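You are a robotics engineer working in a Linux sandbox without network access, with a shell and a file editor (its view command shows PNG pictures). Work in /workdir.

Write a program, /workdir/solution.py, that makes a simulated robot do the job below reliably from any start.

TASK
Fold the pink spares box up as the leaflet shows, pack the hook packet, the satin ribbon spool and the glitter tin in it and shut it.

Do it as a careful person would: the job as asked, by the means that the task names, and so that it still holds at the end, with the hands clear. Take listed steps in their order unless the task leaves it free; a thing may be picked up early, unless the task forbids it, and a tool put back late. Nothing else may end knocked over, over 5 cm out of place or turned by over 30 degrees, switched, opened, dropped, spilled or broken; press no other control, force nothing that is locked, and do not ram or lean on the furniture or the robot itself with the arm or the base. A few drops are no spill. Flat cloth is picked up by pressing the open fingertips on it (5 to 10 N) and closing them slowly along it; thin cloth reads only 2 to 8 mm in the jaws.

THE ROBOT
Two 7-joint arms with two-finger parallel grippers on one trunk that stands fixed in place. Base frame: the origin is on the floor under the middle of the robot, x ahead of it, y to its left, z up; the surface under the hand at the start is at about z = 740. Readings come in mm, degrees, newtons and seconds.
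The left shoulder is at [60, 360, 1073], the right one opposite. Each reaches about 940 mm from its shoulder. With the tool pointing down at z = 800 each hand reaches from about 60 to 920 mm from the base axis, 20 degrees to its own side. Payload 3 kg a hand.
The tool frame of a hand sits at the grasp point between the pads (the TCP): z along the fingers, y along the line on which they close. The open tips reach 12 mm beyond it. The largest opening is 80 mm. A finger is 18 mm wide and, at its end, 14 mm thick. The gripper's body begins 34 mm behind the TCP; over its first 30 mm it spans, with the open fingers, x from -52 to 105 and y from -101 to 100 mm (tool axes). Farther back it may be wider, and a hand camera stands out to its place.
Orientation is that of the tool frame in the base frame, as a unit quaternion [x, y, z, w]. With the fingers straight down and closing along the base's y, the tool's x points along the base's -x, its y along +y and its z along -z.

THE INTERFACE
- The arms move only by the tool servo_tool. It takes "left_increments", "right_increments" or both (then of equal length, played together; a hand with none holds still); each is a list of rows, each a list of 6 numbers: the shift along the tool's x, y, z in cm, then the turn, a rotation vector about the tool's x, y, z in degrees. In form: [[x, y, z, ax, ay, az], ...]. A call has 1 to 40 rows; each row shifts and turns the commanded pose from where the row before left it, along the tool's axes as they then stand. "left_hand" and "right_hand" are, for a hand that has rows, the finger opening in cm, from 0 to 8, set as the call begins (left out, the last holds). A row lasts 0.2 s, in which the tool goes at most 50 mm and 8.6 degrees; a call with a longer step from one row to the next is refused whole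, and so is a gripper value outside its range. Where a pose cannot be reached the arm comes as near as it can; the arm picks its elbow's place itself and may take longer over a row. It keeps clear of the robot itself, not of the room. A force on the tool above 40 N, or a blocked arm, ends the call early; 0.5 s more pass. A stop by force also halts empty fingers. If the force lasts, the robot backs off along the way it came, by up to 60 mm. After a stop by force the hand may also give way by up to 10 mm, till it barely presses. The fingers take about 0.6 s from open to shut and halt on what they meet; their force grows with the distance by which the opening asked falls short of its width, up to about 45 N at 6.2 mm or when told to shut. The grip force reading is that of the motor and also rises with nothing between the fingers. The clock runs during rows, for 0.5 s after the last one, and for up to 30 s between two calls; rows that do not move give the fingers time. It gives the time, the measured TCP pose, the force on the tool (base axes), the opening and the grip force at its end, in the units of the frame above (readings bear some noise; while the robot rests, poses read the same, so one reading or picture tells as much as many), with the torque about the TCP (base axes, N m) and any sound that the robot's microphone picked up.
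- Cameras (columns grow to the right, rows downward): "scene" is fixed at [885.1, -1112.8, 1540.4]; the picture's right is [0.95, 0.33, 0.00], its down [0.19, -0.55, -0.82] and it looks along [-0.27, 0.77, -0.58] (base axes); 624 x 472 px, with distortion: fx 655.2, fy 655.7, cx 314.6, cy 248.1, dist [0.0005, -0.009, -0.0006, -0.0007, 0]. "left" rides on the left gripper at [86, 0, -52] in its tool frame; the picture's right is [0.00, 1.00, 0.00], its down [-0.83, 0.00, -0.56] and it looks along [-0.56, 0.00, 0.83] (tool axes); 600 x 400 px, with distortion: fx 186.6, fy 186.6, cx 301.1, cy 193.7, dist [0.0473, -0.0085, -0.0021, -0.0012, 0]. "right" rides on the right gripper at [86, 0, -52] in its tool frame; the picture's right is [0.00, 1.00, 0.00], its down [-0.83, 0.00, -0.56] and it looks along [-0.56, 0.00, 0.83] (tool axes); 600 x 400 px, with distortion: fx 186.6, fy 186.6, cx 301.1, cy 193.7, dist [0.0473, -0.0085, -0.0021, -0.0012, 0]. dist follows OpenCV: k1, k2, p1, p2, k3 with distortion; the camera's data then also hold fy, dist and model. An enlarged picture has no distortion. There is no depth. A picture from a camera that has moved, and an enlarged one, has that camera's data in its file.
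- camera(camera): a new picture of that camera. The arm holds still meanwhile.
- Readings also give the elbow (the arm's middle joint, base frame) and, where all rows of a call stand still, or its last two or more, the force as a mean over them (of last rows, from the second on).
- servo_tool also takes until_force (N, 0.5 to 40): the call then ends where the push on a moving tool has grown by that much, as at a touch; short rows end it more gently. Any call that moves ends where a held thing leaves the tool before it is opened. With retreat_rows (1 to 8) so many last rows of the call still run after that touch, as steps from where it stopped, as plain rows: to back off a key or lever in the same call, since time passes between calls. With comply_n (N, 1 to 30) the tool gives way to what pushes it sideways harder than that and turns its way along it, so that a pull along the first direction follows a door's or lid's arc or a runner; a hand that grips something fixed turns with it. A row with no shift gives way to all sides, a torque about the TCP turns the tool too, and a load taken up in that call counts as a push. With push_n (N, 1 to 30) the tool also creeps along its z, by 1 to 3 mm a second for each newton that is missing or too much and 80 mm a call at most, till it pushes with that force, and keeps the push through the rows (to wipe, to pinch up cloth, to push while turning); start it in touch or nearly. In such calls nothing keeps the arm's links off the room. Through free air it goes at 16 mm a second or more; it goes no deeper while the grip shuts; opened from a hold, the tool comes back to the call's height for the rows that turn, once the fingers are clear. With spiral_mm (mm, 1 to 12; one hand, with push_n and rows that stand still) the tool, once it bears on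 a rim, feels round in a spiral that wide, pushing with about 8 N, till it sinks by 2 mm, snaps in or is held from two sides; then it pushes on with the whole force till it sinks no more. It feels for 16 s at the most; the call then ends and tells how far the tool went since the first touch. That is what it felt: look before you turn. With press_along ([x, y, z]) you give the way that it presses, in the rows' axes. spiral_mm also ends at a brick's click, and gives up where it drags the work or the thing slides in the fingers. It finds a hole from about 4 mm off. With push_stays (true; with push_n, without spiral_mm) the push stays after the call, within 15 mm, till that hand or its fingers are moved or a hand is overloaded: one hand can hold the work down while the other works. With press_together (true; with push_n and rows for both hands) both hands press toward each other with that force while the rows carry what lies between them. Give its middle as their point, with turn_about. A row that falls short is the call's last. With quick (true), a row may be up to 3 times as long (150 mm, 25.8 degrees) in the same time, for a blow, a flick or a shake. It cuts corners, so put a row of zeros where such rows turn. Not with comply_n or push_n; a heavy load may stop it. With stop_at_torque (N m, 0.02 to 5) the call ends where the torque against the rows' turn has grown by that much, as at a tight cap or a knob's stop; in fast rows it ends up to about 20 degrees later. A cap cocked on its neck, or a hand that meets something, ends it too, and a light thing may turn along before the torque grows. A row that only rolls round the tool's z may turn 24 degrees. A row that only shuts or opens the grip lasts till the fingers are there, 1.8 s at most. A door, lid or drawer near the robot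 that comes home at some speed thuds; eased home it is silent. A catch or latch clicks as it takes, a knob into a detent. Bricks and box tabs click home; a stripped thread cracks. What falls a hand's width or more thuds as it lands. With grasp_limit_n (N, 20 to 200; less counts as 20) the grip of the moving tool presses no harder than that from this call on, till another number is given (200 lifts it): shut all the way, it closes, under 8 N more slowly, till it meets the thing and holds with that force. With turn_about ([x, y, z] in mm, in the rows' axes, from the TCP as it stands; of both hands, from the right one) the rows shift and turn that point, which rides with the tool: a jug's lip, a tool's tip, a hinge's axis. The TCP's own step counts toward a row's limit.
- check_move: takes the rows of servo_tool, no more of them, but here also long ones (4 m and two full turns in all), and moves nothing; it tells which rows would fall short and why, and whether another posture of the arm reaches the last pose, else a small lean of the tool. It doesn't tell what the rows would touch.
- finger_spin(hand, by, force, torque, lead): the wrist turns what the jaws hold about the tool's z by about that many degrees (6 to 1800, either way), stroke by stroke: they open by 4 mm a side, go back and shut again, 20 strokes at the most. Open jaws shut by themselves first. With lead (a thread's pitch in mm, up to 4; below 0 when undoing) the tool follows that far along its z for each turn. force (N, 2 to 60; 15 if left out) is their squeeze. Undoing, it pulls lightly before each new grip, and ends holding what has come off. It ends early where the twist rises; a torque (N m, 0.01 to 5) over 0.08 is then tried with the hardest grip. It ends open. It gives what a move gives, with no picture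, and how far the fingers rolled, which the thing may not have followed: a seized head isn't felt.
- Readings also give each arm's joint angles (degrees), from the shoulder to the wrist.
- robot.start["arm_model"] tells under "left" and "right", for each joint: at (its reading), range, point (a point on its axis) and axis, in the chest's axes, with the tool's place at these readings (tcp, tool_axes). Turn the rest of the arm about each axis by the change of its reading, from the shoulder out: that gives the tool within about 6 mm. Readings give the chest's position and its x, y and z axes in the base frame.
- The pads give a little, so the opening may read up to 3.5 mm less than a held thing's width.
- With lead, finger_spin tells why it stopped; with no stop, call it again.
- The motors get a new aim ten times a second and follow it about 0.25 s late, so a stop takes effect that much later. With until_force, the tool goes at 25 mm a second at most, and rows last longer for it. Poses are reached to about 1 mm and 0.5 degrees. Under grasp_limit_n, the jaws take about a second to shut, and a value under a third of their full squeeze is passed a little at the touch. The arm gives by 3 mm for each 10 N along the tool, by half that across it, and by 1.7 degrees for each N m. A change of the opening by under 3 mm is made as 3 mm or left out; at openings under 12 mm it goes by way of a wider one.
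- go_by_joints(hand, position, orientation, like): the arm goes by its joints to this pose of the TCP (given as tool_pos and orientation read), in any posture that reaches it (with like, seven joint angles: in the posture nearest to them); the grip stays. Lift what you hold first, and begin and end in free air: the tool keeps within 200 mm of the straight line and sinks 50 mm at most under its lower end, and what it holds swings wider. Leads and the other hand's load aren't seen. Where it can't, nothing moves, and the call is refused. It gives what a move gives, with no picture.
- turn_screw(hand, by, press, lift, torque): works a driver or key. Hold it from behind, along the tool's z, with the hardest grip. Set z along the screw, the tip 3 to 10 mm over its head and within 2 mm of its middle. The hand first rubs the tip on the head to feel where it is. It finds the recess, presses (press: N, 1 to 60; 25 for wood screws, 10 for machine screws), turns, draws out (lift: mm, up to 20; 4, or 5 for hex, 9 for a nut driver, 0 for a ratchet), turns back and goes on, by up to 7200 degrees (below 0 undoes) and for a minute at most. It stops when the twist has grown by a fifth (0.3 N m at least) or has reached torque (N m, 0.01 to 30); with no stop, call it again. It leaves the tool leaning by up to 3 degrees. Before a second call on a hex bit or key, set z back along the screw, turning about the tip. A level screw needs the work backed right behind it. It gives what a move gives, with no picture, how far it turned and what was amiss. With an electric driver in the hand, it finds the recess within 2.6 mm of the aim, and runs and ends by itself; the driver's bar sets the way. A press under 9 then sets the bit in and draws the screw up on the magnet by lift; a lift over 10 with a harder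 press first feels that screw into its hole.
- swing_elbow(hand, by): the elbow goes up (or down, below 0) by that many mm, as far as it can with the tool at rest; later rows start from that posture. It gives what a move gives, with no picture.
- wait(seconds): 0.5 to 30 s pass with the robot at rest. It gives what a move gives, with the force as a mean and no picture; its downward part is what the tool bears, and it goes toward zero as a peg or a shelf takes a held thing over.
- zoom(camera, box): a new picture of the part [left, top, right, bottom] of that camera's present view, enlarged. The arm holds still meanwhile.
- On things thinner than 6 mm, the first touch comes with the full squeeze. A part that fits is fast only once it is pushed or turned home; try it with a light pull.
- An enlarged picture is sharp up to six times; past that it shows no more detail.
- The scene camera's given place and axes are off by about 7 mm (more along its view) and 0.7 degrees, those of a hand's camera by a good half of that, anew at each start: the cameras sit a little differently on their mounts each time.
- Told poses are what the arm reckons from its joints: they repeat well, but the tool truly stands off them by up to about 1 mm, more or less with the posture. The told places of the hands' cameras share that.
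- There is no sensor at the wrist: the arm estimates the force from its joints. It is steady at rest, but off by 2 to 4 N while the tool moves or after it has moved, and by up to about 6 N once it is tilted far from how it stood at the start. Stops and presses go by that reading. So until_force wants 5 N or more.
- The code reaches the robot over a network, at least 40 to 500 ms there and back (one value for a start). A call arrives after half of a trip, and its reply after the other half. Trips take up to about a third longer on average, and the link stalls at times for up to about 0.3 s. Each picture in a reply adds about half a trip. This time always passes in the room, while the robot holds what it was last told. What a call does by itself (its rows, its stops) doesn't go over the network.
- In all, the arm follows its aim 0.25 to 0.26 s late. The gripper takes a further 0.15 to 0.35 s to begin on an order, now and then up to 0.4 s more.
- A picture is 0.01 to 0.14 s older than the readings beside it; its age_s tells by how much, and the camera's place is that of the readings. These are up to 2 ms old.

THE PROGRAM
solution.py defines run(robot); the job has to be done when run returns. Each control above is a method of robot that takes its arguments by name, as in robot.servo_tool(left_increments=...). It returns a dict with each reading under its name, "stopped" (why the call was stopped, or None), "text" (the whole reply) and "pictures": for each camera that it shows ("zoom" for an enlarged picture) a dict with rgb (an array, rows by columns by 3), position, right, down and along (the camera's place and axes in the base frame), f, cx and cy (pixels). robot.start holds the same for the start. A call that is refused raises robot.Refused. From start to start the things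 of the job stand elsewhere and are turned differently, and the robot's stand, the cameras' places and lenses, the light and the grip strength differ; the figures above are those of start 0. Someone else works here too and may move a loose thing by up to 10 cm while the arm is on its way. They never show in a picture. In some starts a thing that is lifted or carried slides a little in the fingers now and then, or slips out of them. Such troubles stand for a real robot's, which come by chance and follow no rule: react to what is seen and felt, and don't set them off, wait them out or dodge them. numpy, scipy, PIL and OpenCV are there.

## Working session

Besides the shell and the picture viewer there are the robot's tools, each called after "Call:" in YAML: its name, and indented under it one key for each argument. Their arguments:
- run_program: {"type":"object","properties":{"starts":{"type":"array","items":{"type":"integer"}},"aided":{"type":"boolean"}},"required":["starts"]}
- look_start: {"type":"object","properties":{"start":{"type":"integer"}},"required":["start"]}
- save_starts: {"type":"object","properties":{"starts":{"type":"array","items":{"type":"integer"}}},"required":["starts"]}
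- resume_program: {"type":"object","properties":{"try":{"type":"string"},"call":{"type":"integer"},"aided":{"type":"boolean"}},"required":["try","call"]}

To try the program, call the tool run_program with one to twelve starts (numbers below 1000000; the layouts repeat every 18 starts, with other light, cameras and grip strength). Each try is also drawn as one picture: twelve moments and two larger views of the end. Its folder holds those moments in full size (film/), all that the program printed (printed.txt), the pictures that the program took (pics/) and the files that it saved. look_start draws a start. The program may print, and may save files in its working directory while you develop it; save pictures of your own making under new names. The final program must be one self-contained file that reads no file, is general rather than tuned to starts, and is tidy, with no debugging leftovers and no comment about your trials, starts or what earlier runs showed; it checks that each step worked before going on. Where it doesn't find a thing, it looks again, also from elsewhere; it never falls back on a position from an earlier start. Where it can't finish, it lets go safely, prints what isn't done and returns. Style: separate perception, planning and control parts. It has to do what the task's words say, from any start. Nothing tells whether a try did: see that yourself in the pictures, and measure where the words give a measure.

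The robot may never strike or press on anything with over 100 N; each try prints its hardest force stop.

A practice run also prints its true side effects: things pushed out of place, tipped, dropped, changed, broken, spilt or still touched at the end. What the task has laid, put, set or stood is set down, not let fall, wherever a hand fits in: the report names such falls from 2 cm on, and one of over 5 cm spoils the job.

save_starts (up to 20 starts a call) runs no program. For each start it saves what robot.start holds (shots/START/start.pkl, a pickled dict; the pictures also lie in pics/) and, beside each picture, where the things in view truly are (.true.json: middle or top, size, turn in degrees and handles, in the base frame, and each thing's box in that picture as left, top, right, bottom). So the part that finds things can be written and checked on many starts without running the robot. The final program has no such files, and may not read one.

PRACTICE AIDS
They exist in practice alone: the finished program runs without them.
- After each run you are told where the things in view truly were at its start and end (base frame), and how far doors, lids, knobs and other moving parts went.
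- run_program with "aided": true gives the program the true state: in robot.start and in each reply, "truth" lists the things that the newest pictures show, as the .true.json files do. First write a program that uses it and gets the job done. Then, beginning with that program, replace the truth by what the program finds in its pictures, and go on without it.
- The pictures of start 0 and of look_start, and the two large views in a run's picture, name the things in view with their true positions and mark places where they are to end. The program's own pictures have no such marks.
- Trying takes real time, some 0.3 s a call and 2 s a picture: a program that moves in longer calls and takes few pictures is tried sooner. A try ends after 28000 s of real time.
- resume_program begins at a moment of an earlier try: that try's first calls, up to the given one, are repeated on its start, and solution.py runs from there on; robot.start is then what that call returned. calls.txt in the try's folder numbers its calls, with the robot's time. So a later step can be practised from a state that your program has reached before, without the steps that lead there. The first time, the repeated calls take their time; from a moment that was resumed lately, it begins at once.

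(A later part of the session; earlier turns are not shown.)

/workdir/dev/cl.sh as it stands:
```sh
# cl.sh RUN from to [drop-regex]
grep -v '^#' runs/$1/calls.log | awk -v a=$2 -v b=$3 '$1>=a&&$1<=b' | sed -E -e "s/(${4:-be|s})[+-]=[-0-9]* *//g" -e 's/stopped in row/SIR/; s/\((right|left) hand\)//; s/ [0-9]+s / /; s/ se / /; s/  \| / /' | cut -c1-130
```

```bash
cd /workdir; sh dev/cl.sh 068_start46 214 228 'top|inner|front' | cut -c1-150| sed 's/be+.*front/front/'; echo; awk '!/^#/' runs/068_start46/calls.log | awk '$1>=228 && $1<=378' | sed -E 's/ (be|fe|s|w)[+-]=-?[0-9]+//g; s/ lid=[-0-9]+//' | cut -c1-130 | awk '($1>=272&&$1<=283)||($1>=305&&$1<=317)||($1>=326)'; echo; grep "^60[0-9]\|^610\|^59[5-9]" runs/068_start43/calls.log | cut -c1-190
```

```text
214 r 2 [-24 -59 52] F [-1 -6 0] w28 H26 [589 -164 75] front=90 fe+=90 fe-=90 inner=119 s+=87 s-=87 top=5
215 r 2 [-24 -60 46] F [-2 -1 3] w24 H25 [589 -164 75] front=90 fe+=90 fe-=90 inner=132 s+=87 s-=87 top=7
216 r 2 [-24 -60 40] F [-1 2 7] w20 H25 [590 -164 75] front=90 fe+=90 fe-=90 inner=132 s+=88 s-=88 top=22
217 r 2 [-24 -62 32] F [-0 -2 8] w15 H25 [590 -164 75] front=90 fe+=90 fe-=90 inner=125 s+=88 s-=88 top=43
218 r 4 [-24 -63 31] F [1 -7 3] w11 H25 [590 -164 75] front=91 fe+=90 fe-=90 inner=123 s+=89 s-=89 top=52
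219 r 2 [-24 -64 30] F [-1 -5 14] w10 H25 [590 -164 75] front=90 fe+=90 fe-=90 inner=122 s+=89 s-=89 top=57
220 r 2 [-24 -65 24] F [-0 -7 13] w9 H25 [590 -164 75] front=90 fe+=90 fe-=90 inner=120 s+=89 s-=89 top=59
221 r 2 [-24 -65 23] F [-3 -4 24] w9 H24 [590 -164 75] front=90 fe+=90 fe-=90 inner=118 s+=89 s-=89 top=61
222 r 8 [-24 -65 22] F [-5 0 28] w10 H24 [590 -164 75] front=90 fe+=90 fe-=90 inner=109 s+=89 s-=89 top=71
223 r 8 [-24 -64 21] F [-6 1 30] w10 H24 heard:click, click | [590 -164 75] front=90 fe+=90 fe-=90 inner=101 s+=89 s-=89 t
224 r 1 [-24 -64 21] F [-3 -1 21] w34 H24 [590 -164 75] front=90 fe+=90 fe-=90 inner=101 s+=89 s-=89 top=80
225 r 4 [-24 -59 128] F [-2 -1 -1] w34 H25 [590 -164 75] front=90 fe+=90 fe-=90 inner=101 s+=89 s-=89 top=78
228 r 8 [-160 71 318] F [-0 -0 -1] w34 H25 [590 -164 75] be+=-29 be-=-33 fe+=90 inner=101 s+=89 s-=89

272 619s se r 6 [-133 92 302] F [-0 -0 -1] w30 H27  | [589 -162 75] inner=101
273 622s go r 0 [-133 92 303] F [1 -0 -1] w30 H27  | [589 -162 75] inner=101
274 623s se r 3 [-180 107 347] F [-0 -1 -1] w30 H27  | [589 -162 75] inner=101
275 625s se l 6 [67 236 125] F [-3 1 -2] w50 H2  | [588 -161 75] top=78
276 628s se r 10 [0 -63 135] F [-0 -0 0] w30 H3  | [588 -161 75] front=90 inner=101 top=78
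278 631s se r 5 [0 -62 40] F [-1 -0 1] w36 H3  | [588 -161 75] front=90 inner=101 top=78
279 633s se r 1 [0 -62 40] F [-1 -0 1] w9 H3  | [586 -161 75] front=90 inner=103 top=78
280 636s se r 7 [-40 -62 40] F [0 -1 0] w9 H3  | [576 -199 75] front=90 inner=103 top=78
281 637s se r 1 [-41 -63 40] F [-0 -0 -0] w36 H3  | [576 -200 75] front=90 inner=103 top=76
282 639s se r 3 [-40 -62 135] F [0 -1 1] w36 H3  | [576 -200 75] front=90 inner=103 top=76
305 697s se l 10 [402 227 320] F [-1 1 -4] w62 H28  | [577 -201 75] inner=103
306 699s go l 0 [402 226 320] F [-1 1 -2] w62 H31  | [577 -201 75] inner=103
307 700s se l 3 [452 269 346] F [-3 2 -4] w62 H26  | [577 -201 75] inner=104
308 702s se r 6 [-76 131 112] F [-1 -1 -2] w50 H4  | [576 -201 75] inner=104 top=76
309 706s se r 12 [2 -62 134] F [-0 -2 -1] w50 H3  | [576 -201 75] front=90 inner=104 top=76
311 708s se r 1 [2 -64 134] F [0 -1 -1] w36 H3  | [576 -201 75] front=90 inner=104 top=76
312 710s se r 5 [1 -62 39] F [-0 -0 1] w36 H4  | [576 -201 75] front=90 inner=104 top=76
313 713s se r 1 [1 -62 39] F [-1 -1 0] w9 H4  | [575 -200 74] front=90 inner=105 top=76
314 716s se r 14 [86 -61 39] F [-1 -0 -1] w9 H4  | [597 -118 74] front=90 inner=105 top=75
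315 718s se r 1 [86 -61 39] F [-1 -0 -0] w36 H4  | [597 -118 74] front=90 inner=105 top=74
316 720s se r 3 [86 -61 134] F [-0 -1 -1] w36 H3  | [597 -118 74] front=90 inner=105 top=74
326 741s se r 9 [-116 184 139] F [0 -1 -1] w36 H28  | [597 -118 74] inner=105
328 744s se r 1 [-117 185 139] F [0 -1 -2] w80 H28  | [597 -118 74] inner=105
329 745s se r 4 [-93 185 36] F [-0 -1 0] w80 H29  | [597 -118 74] inner=105
330 747s se r 5 [-88 184 14] F [-4 -0 6] w80 H29  | [597 -118 74] inner=105
331 750s se r 7 [-86 184 15] F [-12 -2 5] w80 H28  | [597 -118 74] inner=105
332 752s se r 6 [-80 185 36] F [-9 -0 1] w80 H29  | [597 -119 74] inner=105
333 754s se r 6 [-85 185 15] F [-4 -1 4] w80 H28  | [597 -119 74] inner=105
334 756s se r 6 [-85 185 15] F [-8 -2 4] w80 H28  | [597 -119 74] inner=105
335 759s se r 9 [-75 184 39] F [-3 -1 -3] w80 H28  | [597 -119 74] inner=105
336 762s wa r 0 [-75 184 39] F [-3 -0 -3] w80 H28  | [597 -119 74] inner=105
337 764s se r 7 [-111 184 139] F [1 0 -1] w80 H28  | [597 -119 74] inner=105
340 779s se r 5 [-165 114 261] F [-0 -1 0] w80 H29  | [597 -119 74] inner=105
341 780s go r 0 [-164 114 261] F [-0 -0 -0] w80 H28  | [597 -119 74] inner=105
342 782s se r 4 [-225 101 346] F [-1 -1 -1] w80 H27  | [597 -119 74] inner=105
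343 784s se l 6 [90 179 117] F [-2 2 -1] w50 H2  | [596 -118 74] top=74
344 788s se l 13 [365 270 346] F [-2 1 -3] w50 H2  | [596 -118 74] front=90 inner=105 top=74
345 790s go l 0 [365 268 346] F [-1 2 -2] w50 H2  | [596 -118 74] front=90 inner=105 top=74
346 793s se r 11 [0 -63 135] F [0 0 0] w80 H4  | [596 -118 74] front=90 inner=105 top=74
348 796s se r 1 [1 -63 135] F [-1 0 -0] w36 H4  | [596 -118 74] front=90 inner=105 top=74
349 798s se r 5 [0 -62 40] F [-0 -0 0] w36 H4  | [596 -118 74] front=90 inner=105 top=74
350 800s se r 1 [0 -62 40] F [-0 -1 2] w9 H4  | [595 -118 74] front=90 inner=107 top=73
351 804s se r 14 [-60 -123 40] F [-1 -0 1] w9 H4  | [637 -192 74] front=90 inner=107 top=73
352 806s se r 1 [-60 -123 40] F [-1 -0 1] w36 H4  | [637 -192 74] front=88 inner=97 top=55
353 807s se r 3 [-60 -123 134] F [-1 -1 -1] w36 H3  | [634 -191 74] front=52 inner=77 top=41
355 812s se r 11 [-165 156 347] F [0 -2 -0] w36 H4  | [634 -191 74] inner=77 top=41
356 815s se l 10 [196 147 210] F [-2 1 -3] w50 H1  | [634 -191 74] inner=77
357 817s go l 0 [196 147 210] F [-2 1 -2] w50 H1  | [634 -191 74] inner=77
358 819s se l 5 [65 125 136] F [-2 3 -3] w50 H3  | [634 -191 74] inner=77
360 822s se l 8 [40 148 18] F [-1 -1 -0] w50 H2  | [634 -191 74] inner=77
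361 824s se l 4 [39 148 17] F [4 10 29] w50 H2  | [635 -192 74] inner=77
362 826s se l 3 [39 148 17] F [-0 2 26] w50 H2  | [635 -192 74] inner=77
363 828s go r 0 [-165 155 347] F [-0 0 -1] w36 H29  | [635 -192 74] inner=77
364 831s se r 10 [-45 285 139] F [-1 -1 0] w36 H30  | [635 -192 74] inner=77
366 833s se r 1 [-45 285 139] F [-1 -2 -0] w62 H29  | [635 -192 74] inner=77
367 835s se r 4 [-46 262 36] F [-0 -1 -1] w62 H30  | [635 -192 74] inner=77
368 837s se r 5 [-45 257 15] F [-0 2 5] w62 H29  | [635 -192 74] inner=77
369 839s se r 7 [-45 251 15] F [1 12 7] w64 H28  | [635 -192 74] inner=77
370 841s se r 6 [-46 242 36] F [-2 9 2] w64 H28  | [638 -190 75] flap=30 inner=77
371 843s se r 6 [-45 250 15] F [-2 3 6] w63 H28  | [638 -190 75] flap=10 inner=77
372 846s se r 6 [-45 247 15] F [-0 7 5] w64 H28  | [638 -190 75] flap=10 inner=77
373 848s se r 9 [-46 236 38] F [-1 5 1] w63 H27  | [639 -190 75] flap=44 inner=77
374 851s wa r 0 [-45 236 38] F [-1 4 1] w63 H28  | [639 -190 75] flap=44 inner=77
375 854s se r 7 [-45 273 139] F [0 -0 -1] w62 H29  | [639 -190 75] flap=22 inner=77
378 859s se r 10 [-165 164 346] F [-0 -1 -0] w62 H29  | [639 -190 75] flap=22 inner=77

596 1141s se l 1 [-21 233 199] F [-1 0 2] w80 H19  | [681 -55 67] be-=85 flap=57 front=90 fe+=90 fe-=90 inner=94 s-=89 top=85 w+=91 w-=91
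597 1142s se l 4 [-21 189 127] F [-1 -1 1] w80 H20  | [681 -55 67] be-=85 flap=57 front=90 fe+=90 fe-=90 inner=94 s-=89 top=85 w+=91 w-=91
598 1148s se l 24 [-21 -37 125] F [1 0 1] w80 H21  | [681 -55 67] be-=90 flap=57 front=90 fe+=90 fe-=90 inner=94 lid=57 s-=89 top=85 w+=91 w-=91
599 1149s se l 3 [-21 -35 112] F [-1 0 3] w66 H20  | [681 -55 67] back=90 flap=60 front=90 fe+=90 fe-=90 inner=94 lid=58 s-=89 top=85 w+=91 w-=91
600 1152s se l 12 [-21 -20 77] F [-0 1 3] w67 H21  | [681 -55 67] back=87 be-=89 flap=100 front=90 fe+=90 fe-=90 inner=94 lid=79 s-=89 top=85 w-=90
601 1154s se l 1 [-21 -28 79] F [-0 2 0] w80 H21  | [681 -55 67] back=87 flap=94 front=90 fe+=90 fe-=90 inner=94 lid=81 s-=89 top=85 w+=90 w-=90
602 1156s se r 6 [-141 -122 150] F [-2 2 -1] w0 H2  | [681 -55 66] back=87 flap=93 front=89 fe+=90 fe-=90 inner=95 lid=82 s-=89 top=84 w+=90 w-=90
603 1158s se l 6 [-21 -29 76] F [0 -1 4] w80 H4  | [682 -56 66] back=88 be-=90 flap=88 front=90 fe+=90 fe-=90 inner=95 lid=92 s-=89 top=84 w-=90
604 1160s wa r 0 [-140 -122 149] F [-2 3 -2] w0 H4  | [682 -56 66] back=88 be-=90 flap=87 front=90 fe+=90 fe-=90 inner=95 lid=93 s-=89 top=84 w-=90
605 1162s se l 6 [-21 -27 164] F [-1 1 1] w80 H3  | [682 -56 66] back=88 be-=90 flap=87 front=90 fe+=90 fe-=90 inner=95 lid=93 s-=89 top=84 w-=90
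608 1164s go l 0 [-20 -29 163] F [0 1 -0] w80 H3  | [682 -56 66] back=88 be-=90 flap=87 front=90 fe+=90 fe-=90 inner=95 lid=93 s-=89 top=84 w-=90
609 1168s se l 15 [233 367 347] F [-1 0 -2] w80 H3  | [682 -56 66] be-=90 flap=87 front=90 fe-=90 inner=95 lid=93 s-=89 top=84 w-=90
610 1171s se r 11 [-328 120 347] F [-1 1 -1] w0 H0  | [682 -56 66] be-=90 s-=89 w-=90
```

View /workdir/runs/068_start43/film.png

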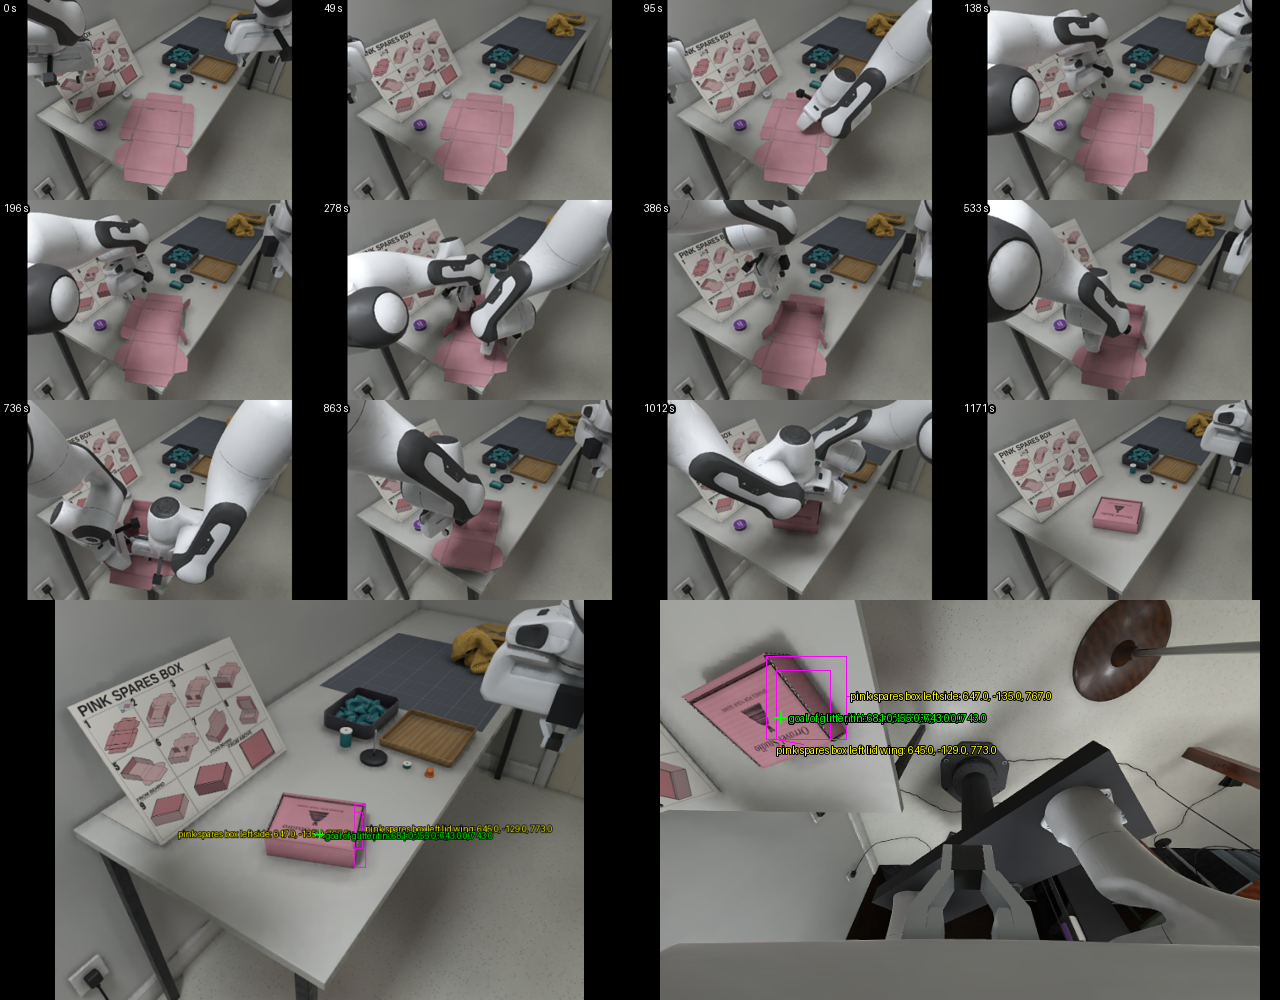

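```bash
cd /workdir; grep -n "be+=" runs/068_start43/calls.log | tail -12 | cut -c1-170; ls runs/068_start43/film; sh dev/cl.sh 068_start43 260 276 'top|inner' | cut -c1-190 | sed 's/be+.*inner/inner/'; sh dev/cl.sh 068_start43 184 195 'top|inner' | cut -c1-120
```

```text
582:579 1115s se l 10 [47 2 113] F [-1 1 -1] w40 H4  | [681 -56 67] back=40 be+=85 be-=85 front=90 fe+=90 fe-=90 inner=94 s+=89 s-=89 top=85 w+=91
583:581 1116s se l 2 [45 1 83] F [-1 0 1] w40 H4  | [681 -56 67] back=40 be+=85 be-=85 front=90 fe+=90 fe-=90 inner=94 s+=89 s-=89 top=85 w+=91
584:582 1117s se l 4 [45 1 28] F [-0 1 0] w40 H4  | [681 -56 67] back=40 be+=85 be-=85 front=90 fe+=90 fe-=90 inner=94 s+=89 s-=89 top=85 w+=91
585:583 1118s se l 2 [45 1 28] F [-0 1 -0] w51 H4  | [681 -56 67] back=40 be+=85 be-=85 front=90 fe+=90 fe-=90 inner=94 s+=89 s-=89 top=85 w+=91
586:584 1120s se l 4 [46 2 138] F [-0 2 1] w51 H3  | [681 -56 67] back=40 be+=85 be-=85 front=90 fe+=90 fe-=90 inner=94 s+=89 top=85 w+=91
590:586 1126s se r 16 [-139 -128 162] F [-0 1 0] w69 H2  | [681 -56 67] back=40 be+=85 be-=85 front=90 fe+=90 fe-=90 inner=94 s+=89 top=85 w+=91
591:588 1128s se r 1 [-139 -128 162] F [-0 2 0] w0 H2  | [681 -56 67] back=40 be+=85 be-=85 front=90 fe+=90 fe-=90 inner=94 s+=89 top=85 w+=91
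592:589 1130s se r 8 [-82 -72 70] F [-0 2 -2] w0 H2  | [681 -56 67] back=40 be+=85 be-=85 front=90 fe+=90 fe-=90 inner=94 s+=89 s-=89 top=85 w+=91
593:590 1131s se r 4 [-82 -75 66] F [-3 3 20] w0 H2  | [681 -56 67] back=40 be+=85 be-=85 front=89 fe+=90 fe-=90 inner=94 s+=89 s-=89 top=85 w+=91
594:591 1132s se r 3 [-82 -72 66] F [-1 -1 19] w0 H2  | [681 -56 67] back=39 be+=85 be-=85 front=89 fe+=90 fe-=90 inner=94 s+=89 s-=89 top=85 w+=91
595:592 1134s se l 3 [55 10 191] F [-2 1 -1] w51 H20  | [681 -56 67] back=39 be+=85 be-=85 front=90 fe+=90 fe-=90 inner=94 s+=89 s-=89 top=85 w+=91
596:593 1136s go l 0 [55 10 191] F [-0 1 -0] w51 H21  | [681 -56 67] back=39 be+=85 be-=85 front=90 fe+=90 fe-=90 inner=94 s+=89 s-=89 top=85 w+=91
00_0s.png
01_49s.png
02_95s.png
03_138s.png
04_196s.png
05_278s.png
06_386s.png
07_533s.png
08_736s.png
09_863s.png
10_1012s.png
11_1171s.png
260 r 3 [-46 -62 30] F [-2 2 4] w14 H26 [656 -59 66] inner=122 s+=88 s-=88 top=49
261 r 4 [-47 -64 30] F [1 -3 1] w9 H26 [656 -59 66] inner=122 s+=88 s-=88 top=58
262 r 2 [-47 -64 30] F [-3 1 14] w9 H25 [656 -59 66] inner=120 s+=88 s-=88 top=59
263 r 2 [-47 -64 28] F [-6 3 22] w9 H22 [656 -59 66] inner=120 s+=88 s-=88 top=60
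264 r 2 [-46 -64 25] F [-6 3 22] w9 H25 [656 -59 66] inner=119 s+=88 s-=88 top=60
265 r 8 [-45 -64 23] F [-7 3 25] w9 H25 [656 -59 66] inner=119 s+=88 s-=88 top=61
266 r 8 [-45 -64 22] F [-9 6 30] w9 H24 [656 -59 66] inner=118 s+=88 s-=88 top=62
267 r 8 [-45 -64 22] F [-10 7 32] w10 H25 [656 -59 66] inner=116 s+=88 s-=88 top=63
268 r 8 [-45 -65 22] F [-5 2 30] w15 H24 [656 -59 66] inner=109 s+=88 s-=88 top=69
269 r 8 [-45 -65 22] F [-3 2 3] w10 H3 SIR 2 : F at 40 N [657 -60 66] inner=110 s+=88 s-=88 top=70
270 l 4 [52 98 15] F [1 12 24] w80 H3 [657 -60 66] inner=115 s+=88 s-=88 top=64
271 l 3 [52 98 15] F [0 -0 22] w80 H4 [657 -60 66] inner=115 s+=88 s-=88 top=64
272 r 9 [-45 -65 22] F [-7 2 35] w10 H23 [657 -60 66] inner=114 s+=88 s-=88 top=66
273 r 8 [-45 -65 22] F [-7 2 35] w10 H23 [657 -60 66] inner=113 s+=88 s-=88 top=67
274 r 8 [-45 -64 19] F [-5 1 30] w14 H24 heard:click, click | [657 -60 66] inner=91 s+=89 s-=89 top
275 r 1 [-45 -63 19] F [-3 4 21] w34 H24 [657 -60 66] inner=91 s+=89 s-=89 top=90
276 r 4 [-49 -60 126] F [-1 3 -1] w34 H24 [657 -60 66] inner=91 s+=89 s-=89 top=88
185 r 1 [-8 -145 140] F [-1 1 -2] w80 H26 [670 -60 68] be+=-28 be-=-28 fe+=82 fe-=85 s+=86
186 r 4 [-7 -141 37] F [-1 4 -3] w80 H25 [670 -60 68] be+=-28 be-=-28 fe+=82 fe-=85 s+=86
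187 r 5 [-7 -136 15] F [-2 2 0] w80 H26 [670 -60 68] be+=-28 be-=-28 fe+=82 fe-=85 s+=86
188 r 4 [-9 -133 16] F [-2 -10 -2] w80 H25 [669 -60 68] be+=-28 be-=-28 fe+=82 fe-=85 s+=86
189 r 5 [-12 -127 16] F [-2 3 -1] w80 H2 SIR 5 : F at 40 N [660 -57 67] be+=-28 be-=-28 fe+=82 fe-=85 s+=86
190 l 4 [44 106 16] F [-1 8 24] w80 H4 [661 -57 67] be+=-28 be-=-28 fe+=82 fe-=85 s+=86
191 l 3 [44 104 16] F [-1 8 24] w80 H4 [662 -58 67] be+=-28 be-=-28 fe+=82 fe-=84 s+=86
192 r 6 [-11 -123 17] F [-2 4 1] w80 H3 SIR 6 : F at 40 N [657 -57 67] be+=-28 be-=-28 fe+=82 fe-=84 s+=86
193 l 4 [44 105 16] F [1 9 23] w80 H4 [658 -58 67] be+=-28 be-=-28 fe+=82 fe-=84 s+=86
194 l 3 [44 105 16] F [1 9 23] w80 H4 [658 -58 67] be+=-28 be-=-28 fe+=82 fe-=84 s+=86
195 r 5 [-13 -126 133] F [1 2 -1] w80 H25 [658 -58 67] be+=-28 be-=-28 fe+=82 fe-=84 s+=86
```

```bash
cd /workdir && wc -l src/*.py && cat src/a_geom.py
```

```text
   382 src/a_geom.py
   252 src/b_see.py
   137 src/b_world.py
   753 src/c_plan.py
   207 src/d_ctrl.py
   338 src/e_job.py
  2069 total
"""Folds the pink mailer box, packs three things in it and shuts it (units: mm, degrees, N)."""
import itertools
from collections import namedtuple
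from functools import partial

import cv2
import numpy as np
from scipy import ndimage
from scipy.spatial import ConvexHull, cKDTree
from scipy.spatial.transform import Rotation

# ======================================================================== geometry

X, Y, Z = np.eye(3)
HANDS = ('left', 'right')
TABLE_Z = 740.0
TIP = 12.2        # fingertips beyond the TCP
FINGER = 14.0     # thickness of a fingertip
HALF_PAD = 9.0    # half the width of a fingertip


def vec(*v):
    return np.array(v, float)


def unit(v):
    return np.asarray(v, float) / np.linalg.norm(v)


def rot(axis, degrees):
    return Rotation.from_rotvec(unit(axis) * np.radians(degrees)).as_matrix()


def heading(degrees):
    return rot(Z, degrees) @ X


def pointing_down(closing):
    """Tool orientation with the fingers straight down and closing along a level direction."""
    return np.column_stack([np.cross(closing, -Z), closing, -Z])


def leaned(R, toward, degrees):
    """The orientation R with the wrist tipped toward a level direction."""
    return rot(np.cross(Z, toward), degrees) @ R


def other(hand):
    return 'right' if hand == 'left' else 'left'


def tool_pose(reading, hand):
    return vec(*reading[hand + '_tool_pos']), Rotation.from_quat(reading[hand + '_orientation']).as_matrix()


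def between(a, b, step, turn):
    """Poses from a (left out) to b, no more than step and turn apart."""
    rv = Rotation.from_matrix(a[1].T @ b[1]).as_rotvec()
    n = max(1, int(np.ceil(max(np.linalg.norm(b[0] - a[0]) / step, np.degrees(np.linalg.norm(rv)) / turn) - 1e-6)))
    return [(a[0] + (b[0] - a[0]) * k / n, a[1] @ Rotation.from_rotvec(rv * k / n).as_matrix())
            for k in range(1, n + 1)]


class Unfinished(Exception):
    """The job cannot go on."""


# ======================================================================== the box
# Box frame: origin on the table under the middle of the base, y toward the lid.

CARD = 3.0
Panel = namedtuple('Panel', 'parent hinge out outline')


def _panels():
    def both(half):
        return half + [(-x, y) for x, y in reversed(half)]

    ear = [(89.5, 63.2), (135.3, 63.2), (135.3, 103), (125, 122.5), (89.5, 122.5)]
    wing = [(82, 123), (97, 129.5), (108.5, 141), (117.5, 155.5), (125, 174), (125, 218), (82, 234)]
    table = [('base', None, (0, 0), (0, 1), both([(86.3, -66.5), (86.3, 66.5)])),
             ('front', 'base', (0, -66.5), (0, -1), both([(87.6, -66.5), (87.6, -118)])),
             ('top', 'front', (0, -118), (0, -1), both([(82.5, -118), (82.5, -125)])),
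             ('inner', 'top', (0, -125), (0, -1), both([(82.5, -125), (82, -174)])),
             ('back', 'base', (0, 66.5), (0, 1), both([(86.5, 66.5), (86.5, 118)])),
             ('lid', 'back', (0, 118), (0, 1), both([(82, 118), (82, 241)])),
             ('flap', 'lid', (0, 241), (0, 1), both([(77.4, 241), (65.7, 283.8)]))]
    for s, tag in ((1, '+'), (-1, '-')):
        table += [('side' + tag, 'base', (s * 86.3, 0), (s, 0),
                   [(s * 86.3, -63.2), (s * 137.2, -63.2), (s * 137.2, 63.2), (s * 86.3, 63.2)]),
                  ('front ear' + tag, 'side' + tag, (s * 112, -63.2), (0, -1), [(s * x, -y) for x, y in ear]),
                  ('back ear' + tag, 'side' + tag, (s * 112, 63.2), (0, 1), [(s * x, y) for x, y in ear]),
                  ('wing' + tag, 'lid', (s * 82, 195), (s, 0), [(s * x, y) for x, y in wing])]
    return {name: Panel(parent, vec(*hinge, CARD / 2), vec(*out, 0), np.array([(x, y, CARD / 2) for x, y in outline]))
            for name, parent, hinge, out, outline in table}


PANELS = _panels()
LOCKED = {'front': 89.5, 'top': 82, 'inner': 97, 'side+': 89, 'side-': 89, 'front ear+': 90, 'front ear-': 90}
BORDERS = {name: ConvexHull(panel.outline[:, :2]).equations for name, panel in PANELS.items()}


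def _prism(name):
    """The planes that bound a panel, and which of them are pink: its faces and creases, but not its cut edges."""
    hinges = [panel for key, panel in PANELS.items() if panel.parent and name in (key, panel.parent)]
    creased = [any(abs(line[:2] @ panel.out[:2]) > 0.999 and abs(line @ (*panel.hinge[:2], 1)) < 0.1 for panel in hinges) for line in BORDERS[name]]
    return np.vstack([np.insert(BORDERS[name], 2, 0, 1), (0, 0, 1, -CARD), (0, 0, -1, 0)]), np.array(creased + [True, True])


def _edge_samples(outline, step=4.0):
    """Points along a panel's outline, and the direction of the outline at each."""
    points, onward = [], []
    for a, b in zip(outline, np.roll(outline, -1, 0)):
        count = int(np.linalg.norm(b - a) / step)
        for share in (np.arange(count)[1:] / count if count > 2 else []):
            points.append(a + share * (b - a))
            onward.append(unit(b - a))
    return np.array(points), np.array(onward)


PRISMS = {name: _prism(name) for name in PANELS}
EDGE_SAMPLES = {name: _edge_samples(panel.outline) for name, panel in PANELS.items()}


def panel_frames(angles):
    """For each panel the motion (R, t) that takes it from the flat blank to where these crease angles put it."""
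    frames = {'base': (np.eye(3), np.zeros(3))}
    for name, panel in PANELS.items():
        if panel.parent:
            R, t = frames[panel.parent]
            axis = np.cross(panel.out, Z)
            fold = cv2.Rodrigues(axis * np.radians(angles.get(name, 0.0)))[0]
            frames[name] = (R @ fold, t + R @ (panel.hinge - fold @ panel.hinge))
    return frames


def distance_to_card(points, angles):
    """Distance from points in the box frame to the nearest panel."""
    nearest = np.full(points.shape[:-1], np.inf)
    for name, (R, t) in panel_frames(angles).items():
        flat = (points - t) @ R
        beyond = (np.tensordot(BORDERS[name][:, :2], flat[..., :2], (1, -1)).T + BORDERS[name][:, 2]).T.max(0).clip(0)
        nearest = np.minimum(nearest, np.hypot(beyond, flat[..., 2] - CARD / 2) - CARD / 2)
    return nearest


class Box:
    """Where the box stands and how far its creases are folded."""

    def __init__(self, x, y, yaw, angles=None, z=TABLE_Z):
        self.origin, self.yaw, self.angles = vec(x, y, z), yaw, dict(angles or {})
        self.R = rot(Z, yaw)

    def to_world(self, points):
        return points @ self.R.T + self.origin

    def from_world(self, points):
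        return (points - self.origin) @ self.R

    def place(self, pose):
        return self.to_world(pose[0]), self.R @ pose[1]

    def changed(self, angles=(), shift=np.zeros(3), turn=0.0):
        """The box with other crease angles, or after a shift (in its own frame) and a turn."""
        x, y, z = self.to_world(shift)
        return Box(x, y, self.yaw + turn, {**self.angles, **dict(angles)}, z)

    def locked(self):
        """The creases that the rolled front wall holds fast."""
        return LOCKED if self.angles.get('front', 0) > 80 else {}

    def apart(self, other):
        """How far the corners of the base are from those of another place."""
        return np.linalg.norm(self.to_world(PANELS['base'].outline) - other.to_world(PANELS['base'].outline), axis=1).max()


# ======================================================================== the things and the room

PACKET, SPOOL, TIN = 'hook packet', 'satin ribbon spool', 'glitter tin'
SHAPES = {PACKET: (60, 38, 0), SPOOL: (50, 50, 25), TIN: (41, 41, 20.5)}        # length, width, corner radius
THING_HEIGHT = 18.0
LEAFLET = (420, 297)


class Thing:
    """One of the things to pack, by the middle of its underside and the heading of its length."""

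    def __init__(self, name, foot, yaw=0.0):
        self.name, self.foot, self.yaw = name, foot, yaw

    def beyond_outline(self, points):
        length, width, corner = SHAPES[self.name]
        excess = np.abs((points[..., :2] - self.foot[:2]) @ rot(Z, self.yaw)[:2, :2]) - vec(length, width) / 2 + corner
        return np.linalg.norm(np.maximum(excess, 0), axis=-1) + np.minimum(excess.max(-1), 0) - corner

    def distance(self, points):
        side, above = self.beyond_outline(points), points[..., 2] - self.foot[2] - THING_HEIGHT
        return np.hypot(np.maximum(side, 0), np.maximum(above, 0)) + np.minimum(np.maximum(side, above), 0)

    def near(self, other):
        return np.abs(other.beyond_outline(self.outline())).max() < 9

    def outline(self):
        length, width, corner = SHAPES[self.name]
        around = np.array([heading(angle) for angle in range(0, 360, 15)])
        reach = np.full(len(around), corner) if corner else 0.5 / np.abs(around[:, :2] / (length, width)).max(1)
        return self.foot + (around * reach[:, None]) @ rot(Z, self.yaw).T


class Block:
    """A cuboid in the room that the arms have to keep off."""

    def __init__(self, centre, axes, size):
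        self.centre, self.axes, self.half = centre, axes, vec(*size) / 2

    def distance(self, points):
        excess = np.abs((points - self.centre) @ self.axes) - self.half
        return np.linalg.norm(np.maximum(excess, 0), axis=-1) + np.minimum(excess.max(-1), 0)


class Clutter:
    """Whatever else stands on the table, as a field of distances to points on it."""

    CORNER, CELL, CELLS = vec(150, -750, TABLE_Z), 5.0, np.array([210, 300, 36])

    def __init__(self, points):
        points = points + np.clip(2 * (points[:, 2:] - TABLE_Z - 60), 0, 25) * Z        # the tips of thin things hardly show
        cells = np.round((points - self.CORNER) / self.CELL).astype(int)
        solid = np.zeros(self.CELLS, bool)
        solid[tuple(cells[((cells >= 0) & (cells < self.CELLS)).all(1)].T)] = True
        solid[-1, 0, 0] = True
        solid = np.logical_or.accumulate(solid[..., ::-1], 2)[..., ::-1]
        self.field = (ndimage.distance_transform_edt(~solid) * self.CELL).astype(np.float32)

    def distance(self, points):
        cells = np.round((points - self.CORNER) / self.CELL).astype(int)
        inside = np.clip(cells, 0, self.CELLS - 1)
        return self.field[tuple(np.moveaxis(inside, -1, 0))] + self.CELL * np.abs(cells - inside).max(-1)


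class Room:
    """The obstacles, the things to pack and the top of the table."""

    def __init__(self, fixtures, table_corners):
        self.fixtures, self.things = fixtures, {}
        self.borders = ConvexHull(table_corners).equations

    def distance(self, points, but=None):
        things = [thing for name, thing in self.things.items() if name != but]
        return np.min([obstacle.distance(points) for obstacle in self.fixtures + things], 0)

    def on_table(self, points):
        """How far points are inside the table's edge."""
        return -(points[..., :2] @ self.borders[:, :2].T + self.borders[:, 2]).max(-1)


# ======================================================================== the arms

def _hand_balls():
    """Balls (x, y, z, radius in the tool frame) that fill the hand and the link that carries it."""
    balls = [(0, y, 66, 20) for y in range(-81, 82, 18)] + [(0, y, 100, 27) for y in range(-75, 76, 25)]
    balls += [(-39, y, h, 16) for y in (-22, 0, 22) for h in (70, 86)]
    balls += [(96, 0, 77, 19), (70, 0, 90, 8), (48, 0, 100, 8), (0, -62, 163, 28), (0, 80, 140, 20)]
    balls += [(0, 0, h, 46) for h in (160, 195, 230, 265)]
    return np.array([(x, y, TIP - h, r) for x, y, h, r in balls], float)


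HAND_BALLS = _hand_balls()
HAND_RADII = HAND_BALLS[:, 3]
FINGER_RADII = vec(11, 13, 11, 13, 9, 9)
FOREARM_BALLS = np.array([(0, -25, 52), (0, 20, 55), (0, 72, 53), (-55, 62, 52), (-115, 48, 54), (-175, 32, 58),
                          (-60, 0, 50), (-240, 5, 60), (-300, 0, 58)], float)     # along it, inward, radius
ARM_RADII = np.concatenate([HAND_RADII, FOREARM_BALLS[:, 2], [72, 68, 68, 68, 66]])
MARGINS = np.select([ARM_RADII > 65, ARM_RADII > 40], [33, 13])       # the robot insists on these gaps at its upper arms and other links
KEEP_APART = (ARM_RADII[:, None] + ARM_RADII + np.maximum(MARGINS[:, None], MARGINS)).astype(np.float32)


def finger_balls(opening):
    """Centres (tool frame) of the balls of FINGER_RADII: four for the shanks of the fingers, then two for their tips."""
    side, out, height = vec(1, 1, -1, -1, 1, -1), vec(8, 15, 8, 15, 7, 7), vec(21, 35, 21, 35, 9, 9)
    across = side * (np.asarray(opening)[..., None] / 2 + out)
    return across[..., None] * Y + (TIP - height)[:, None] * Z


class Arm:
    """Kinematics and bulk of one arm. The methods work on stacks of postures."""

    def __init__(self, start, hand):
        model = start['arm_model'][hand]
        chest, at = np.array(start['chest axes'], float).T, np.array(start['chest position'], float)
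        self.zero = np.array(model['at'], float)
        self.low, self.high = np.array(model['range'], float).T
        self.axes = np.array([unit(chest @ a) for a in model['axis']])
        self.points = np.array(model['point'], float) @ chest.T + at
        self.tcp, self.tool = chest @ model['tcp'] + at, chest @ np.array(model['tool_axes'], float).T
        self.cross = np.array([np.cross(np.eye(3), a) for a in self.axes])
        self.shoulder = self.points[0]
        self.inward = -np.sign(self.shoulder[1])

    def forward(self, q):
        """TCP, tool axes, and a point and the axis of each joint."""
        turn = np.radians(q - self.zero)[:, :, None, None]
        turns = np.eye(3) + np.sin(turn) * self.cross + (1 - np.cos(turn)) * (self.cross @ self.cross)
        R, t = np.tile(np.eye(3), (len(q), 1, 1)), np.zeros((len(q), 3))
        points, axes = [], []
        for i in range(7):
            points.append(R @ self.points[i] + t)
            axes.append(R @ self.axes[i])
            R = R @ turns[:, i]
            t = points[-1] - R @ self.points[i]
        return R @ self.tcp + t, R @ self.tool, np.stack(points, 1), np.stack(axes, 1)

    def inverse(self, p, R, q, steps, swivel=None):
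        """Postures near q that reach the poses, and by how much they miss them."""
        for step in range(steps):
            tcp, tool, points, axes = self.forward(q)
            error = np.concatenate([(p - tcp) / 300, Rotation.from_matrix(R @ tool.transpose(0, 2, 1)).as_rotvec()], 1)
            Jt = np.concatenate([np.cross(axes, tcp[:, None] - points) / 300, axes], 2)
            J = Jt.transpose(0, 2, 1)
            dq = np.zeros(q.shape + (1,))
            if swivel is not None and step < steps - 4:
                dq[:, 2, 0] = 0.6 * np.radians(swivel - q[:, 2])
            dq = (dq + Jt @ np.linalg.solve(J @ Jt + 1e-3 * np.eye(6), error[..., None] - J @ dq))[..., 0]
            dq *= np.minimum(1, 0.5 / (np.abs(dq).max(1, keepdims=True) + 1e-9))
            q = np.clip(q + np.degrees(dq), self.low, self.high)
        return q, 300 * np.linalg.norm(error, axis=1)

    def postures(self, p, R, swivel):
        """Elbow-up postures for the poses, with the last joint as near to the middle of its range as can be."""
        q = np.tile(vec(0, 20, 0, 120, 0, 45, 0), (len(p), 1))
        q[:, 0] = self.axes[0, 2] * np.degrees(np.arctan2(p[:, 1] - self.shoulder[1], p[:, 0] - self.shoulder[0]))
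        _, tool, _, axes = self.forward(q)
        roll = np.degrees(np.arctan2((R[:, :, 0] * tool[:, :, 1]).sum(1), (R[:, :, 0] * tool[:, :, 0]).sum(1)))
        roll *= (axes[:, 6] * tool[:, :, 2]).sum(1)
        middle = (self.low[6] + self.high[6]) / 2
        q[:, 6] = np.clip((roll - middle + 180) % 360 - 180 + middle, self.low[6], self.high[6])
        return self.inverse(p, R, q, 22, swivel)

    def track(self, p, R, q):
        """The postures in which the servo would follow rows of poses from postures q, and by how much it would miss each."""
        path, misses = [q], [np.zeros(len(q))]
        for i in range(1, p.shape[1]):
            shift, turn = np.abs(p[:, i] - p[:, i - 1]).max(), np.abs(R[:, i] - R[:, i - 1]).max()
            q, miss = self.inverse(p[:, i], R[:, i], q, 5 if shift > 25 or turn > 0.1 else 3) if shift + turn > 1e-6 else (q, misses[-1])
            path.append(q)
            misses.append(miss)
        return np.stack(path, 1), np.stack(misses, 1)

    def spread(self, stops, count=None):
        """Postures along straight lines from stop to stop, closer together toward both ends."""
        stops = np.array(stops)
        steps = np.maximum(np.abs(np.diff(stops, axis=0)).max(1) / 12, np.linalg.norm(np.diff(self.forward(stops)[0], axis=0), axis=1) / 40)
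        marks = np.append(0, np.cumsum(steps + 1e-6))
        share = np.linspace(0, 1, count or int(marks[-1]) + 3)
        share = share / 2 + (1 - np.cos(np.pi * share)) / 4
        return np.column_stack([np.interp(share * marks[-1], marks, joint) for joint in stops.T])

    def margin(self, q):
        """Degrees left to the nearest joint limit or to a stretched elbow."""
        return np.minimum(np.minimum(q - self.low, self.high - q).min(-1), q[..., 3] - 32)

    def balls(self, q):
        """Centres of the balls of ARM_RADII."""
        tcp, tool, points, axes = self.forward(q)
        elbow, wrist = points[:, 3], points[:, 4]
        along = axes[:, 4] * np.sign(((wrist - elbow) * axes[:, 4]).sum(1))[:, None]
        links = [wrist + a * along + self.inward * b * axes[:, 5] for a, b, _ in FOREARM_BALLS]
        links += [elbow] + [self.shoulder + k * (points[:, 2] - self.shoulder) for k in (0.2, 0.5, 0.8)] + [self.shoulder + 74 * self.inward * axes[:, 1]]
        hand = tcp[:, None] + HAND_BALLS[:, :3] @ tool.transpose(0, 2, 1)
        return np.concatenate([hand, np.stack(links, 1)], 1)

    def apart(self, q, other):
        """How far any part of the arm is from where it would be in another posture."""
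        return np.linalg.norm(np.subtract(*self.balls(np.array([q, other]))), axis=1).max()


def gap_between(sweep, stands):
    """Least room to spare between the sweep of one arm and each of the stands of the other (stacks of ball centres)."""
    centres, others = ((balls - sweep[0, 0]).reshape(-1, 3).astype(np.float32) for balls in (sweep, stands))
    squares = (centres ** 2).sum(1)[:, None] - 2 * centres @ others.T
    nearest = squares.reshape(sweep.shape[:2] + stands.shape[:2]).min(0) + (others ** 2).sum(1).reshape(stands.shape[:2])
    return (np.sqrt(np.abs(nearest)) - KEEP_APART[:, None]).min((0, 2))
```

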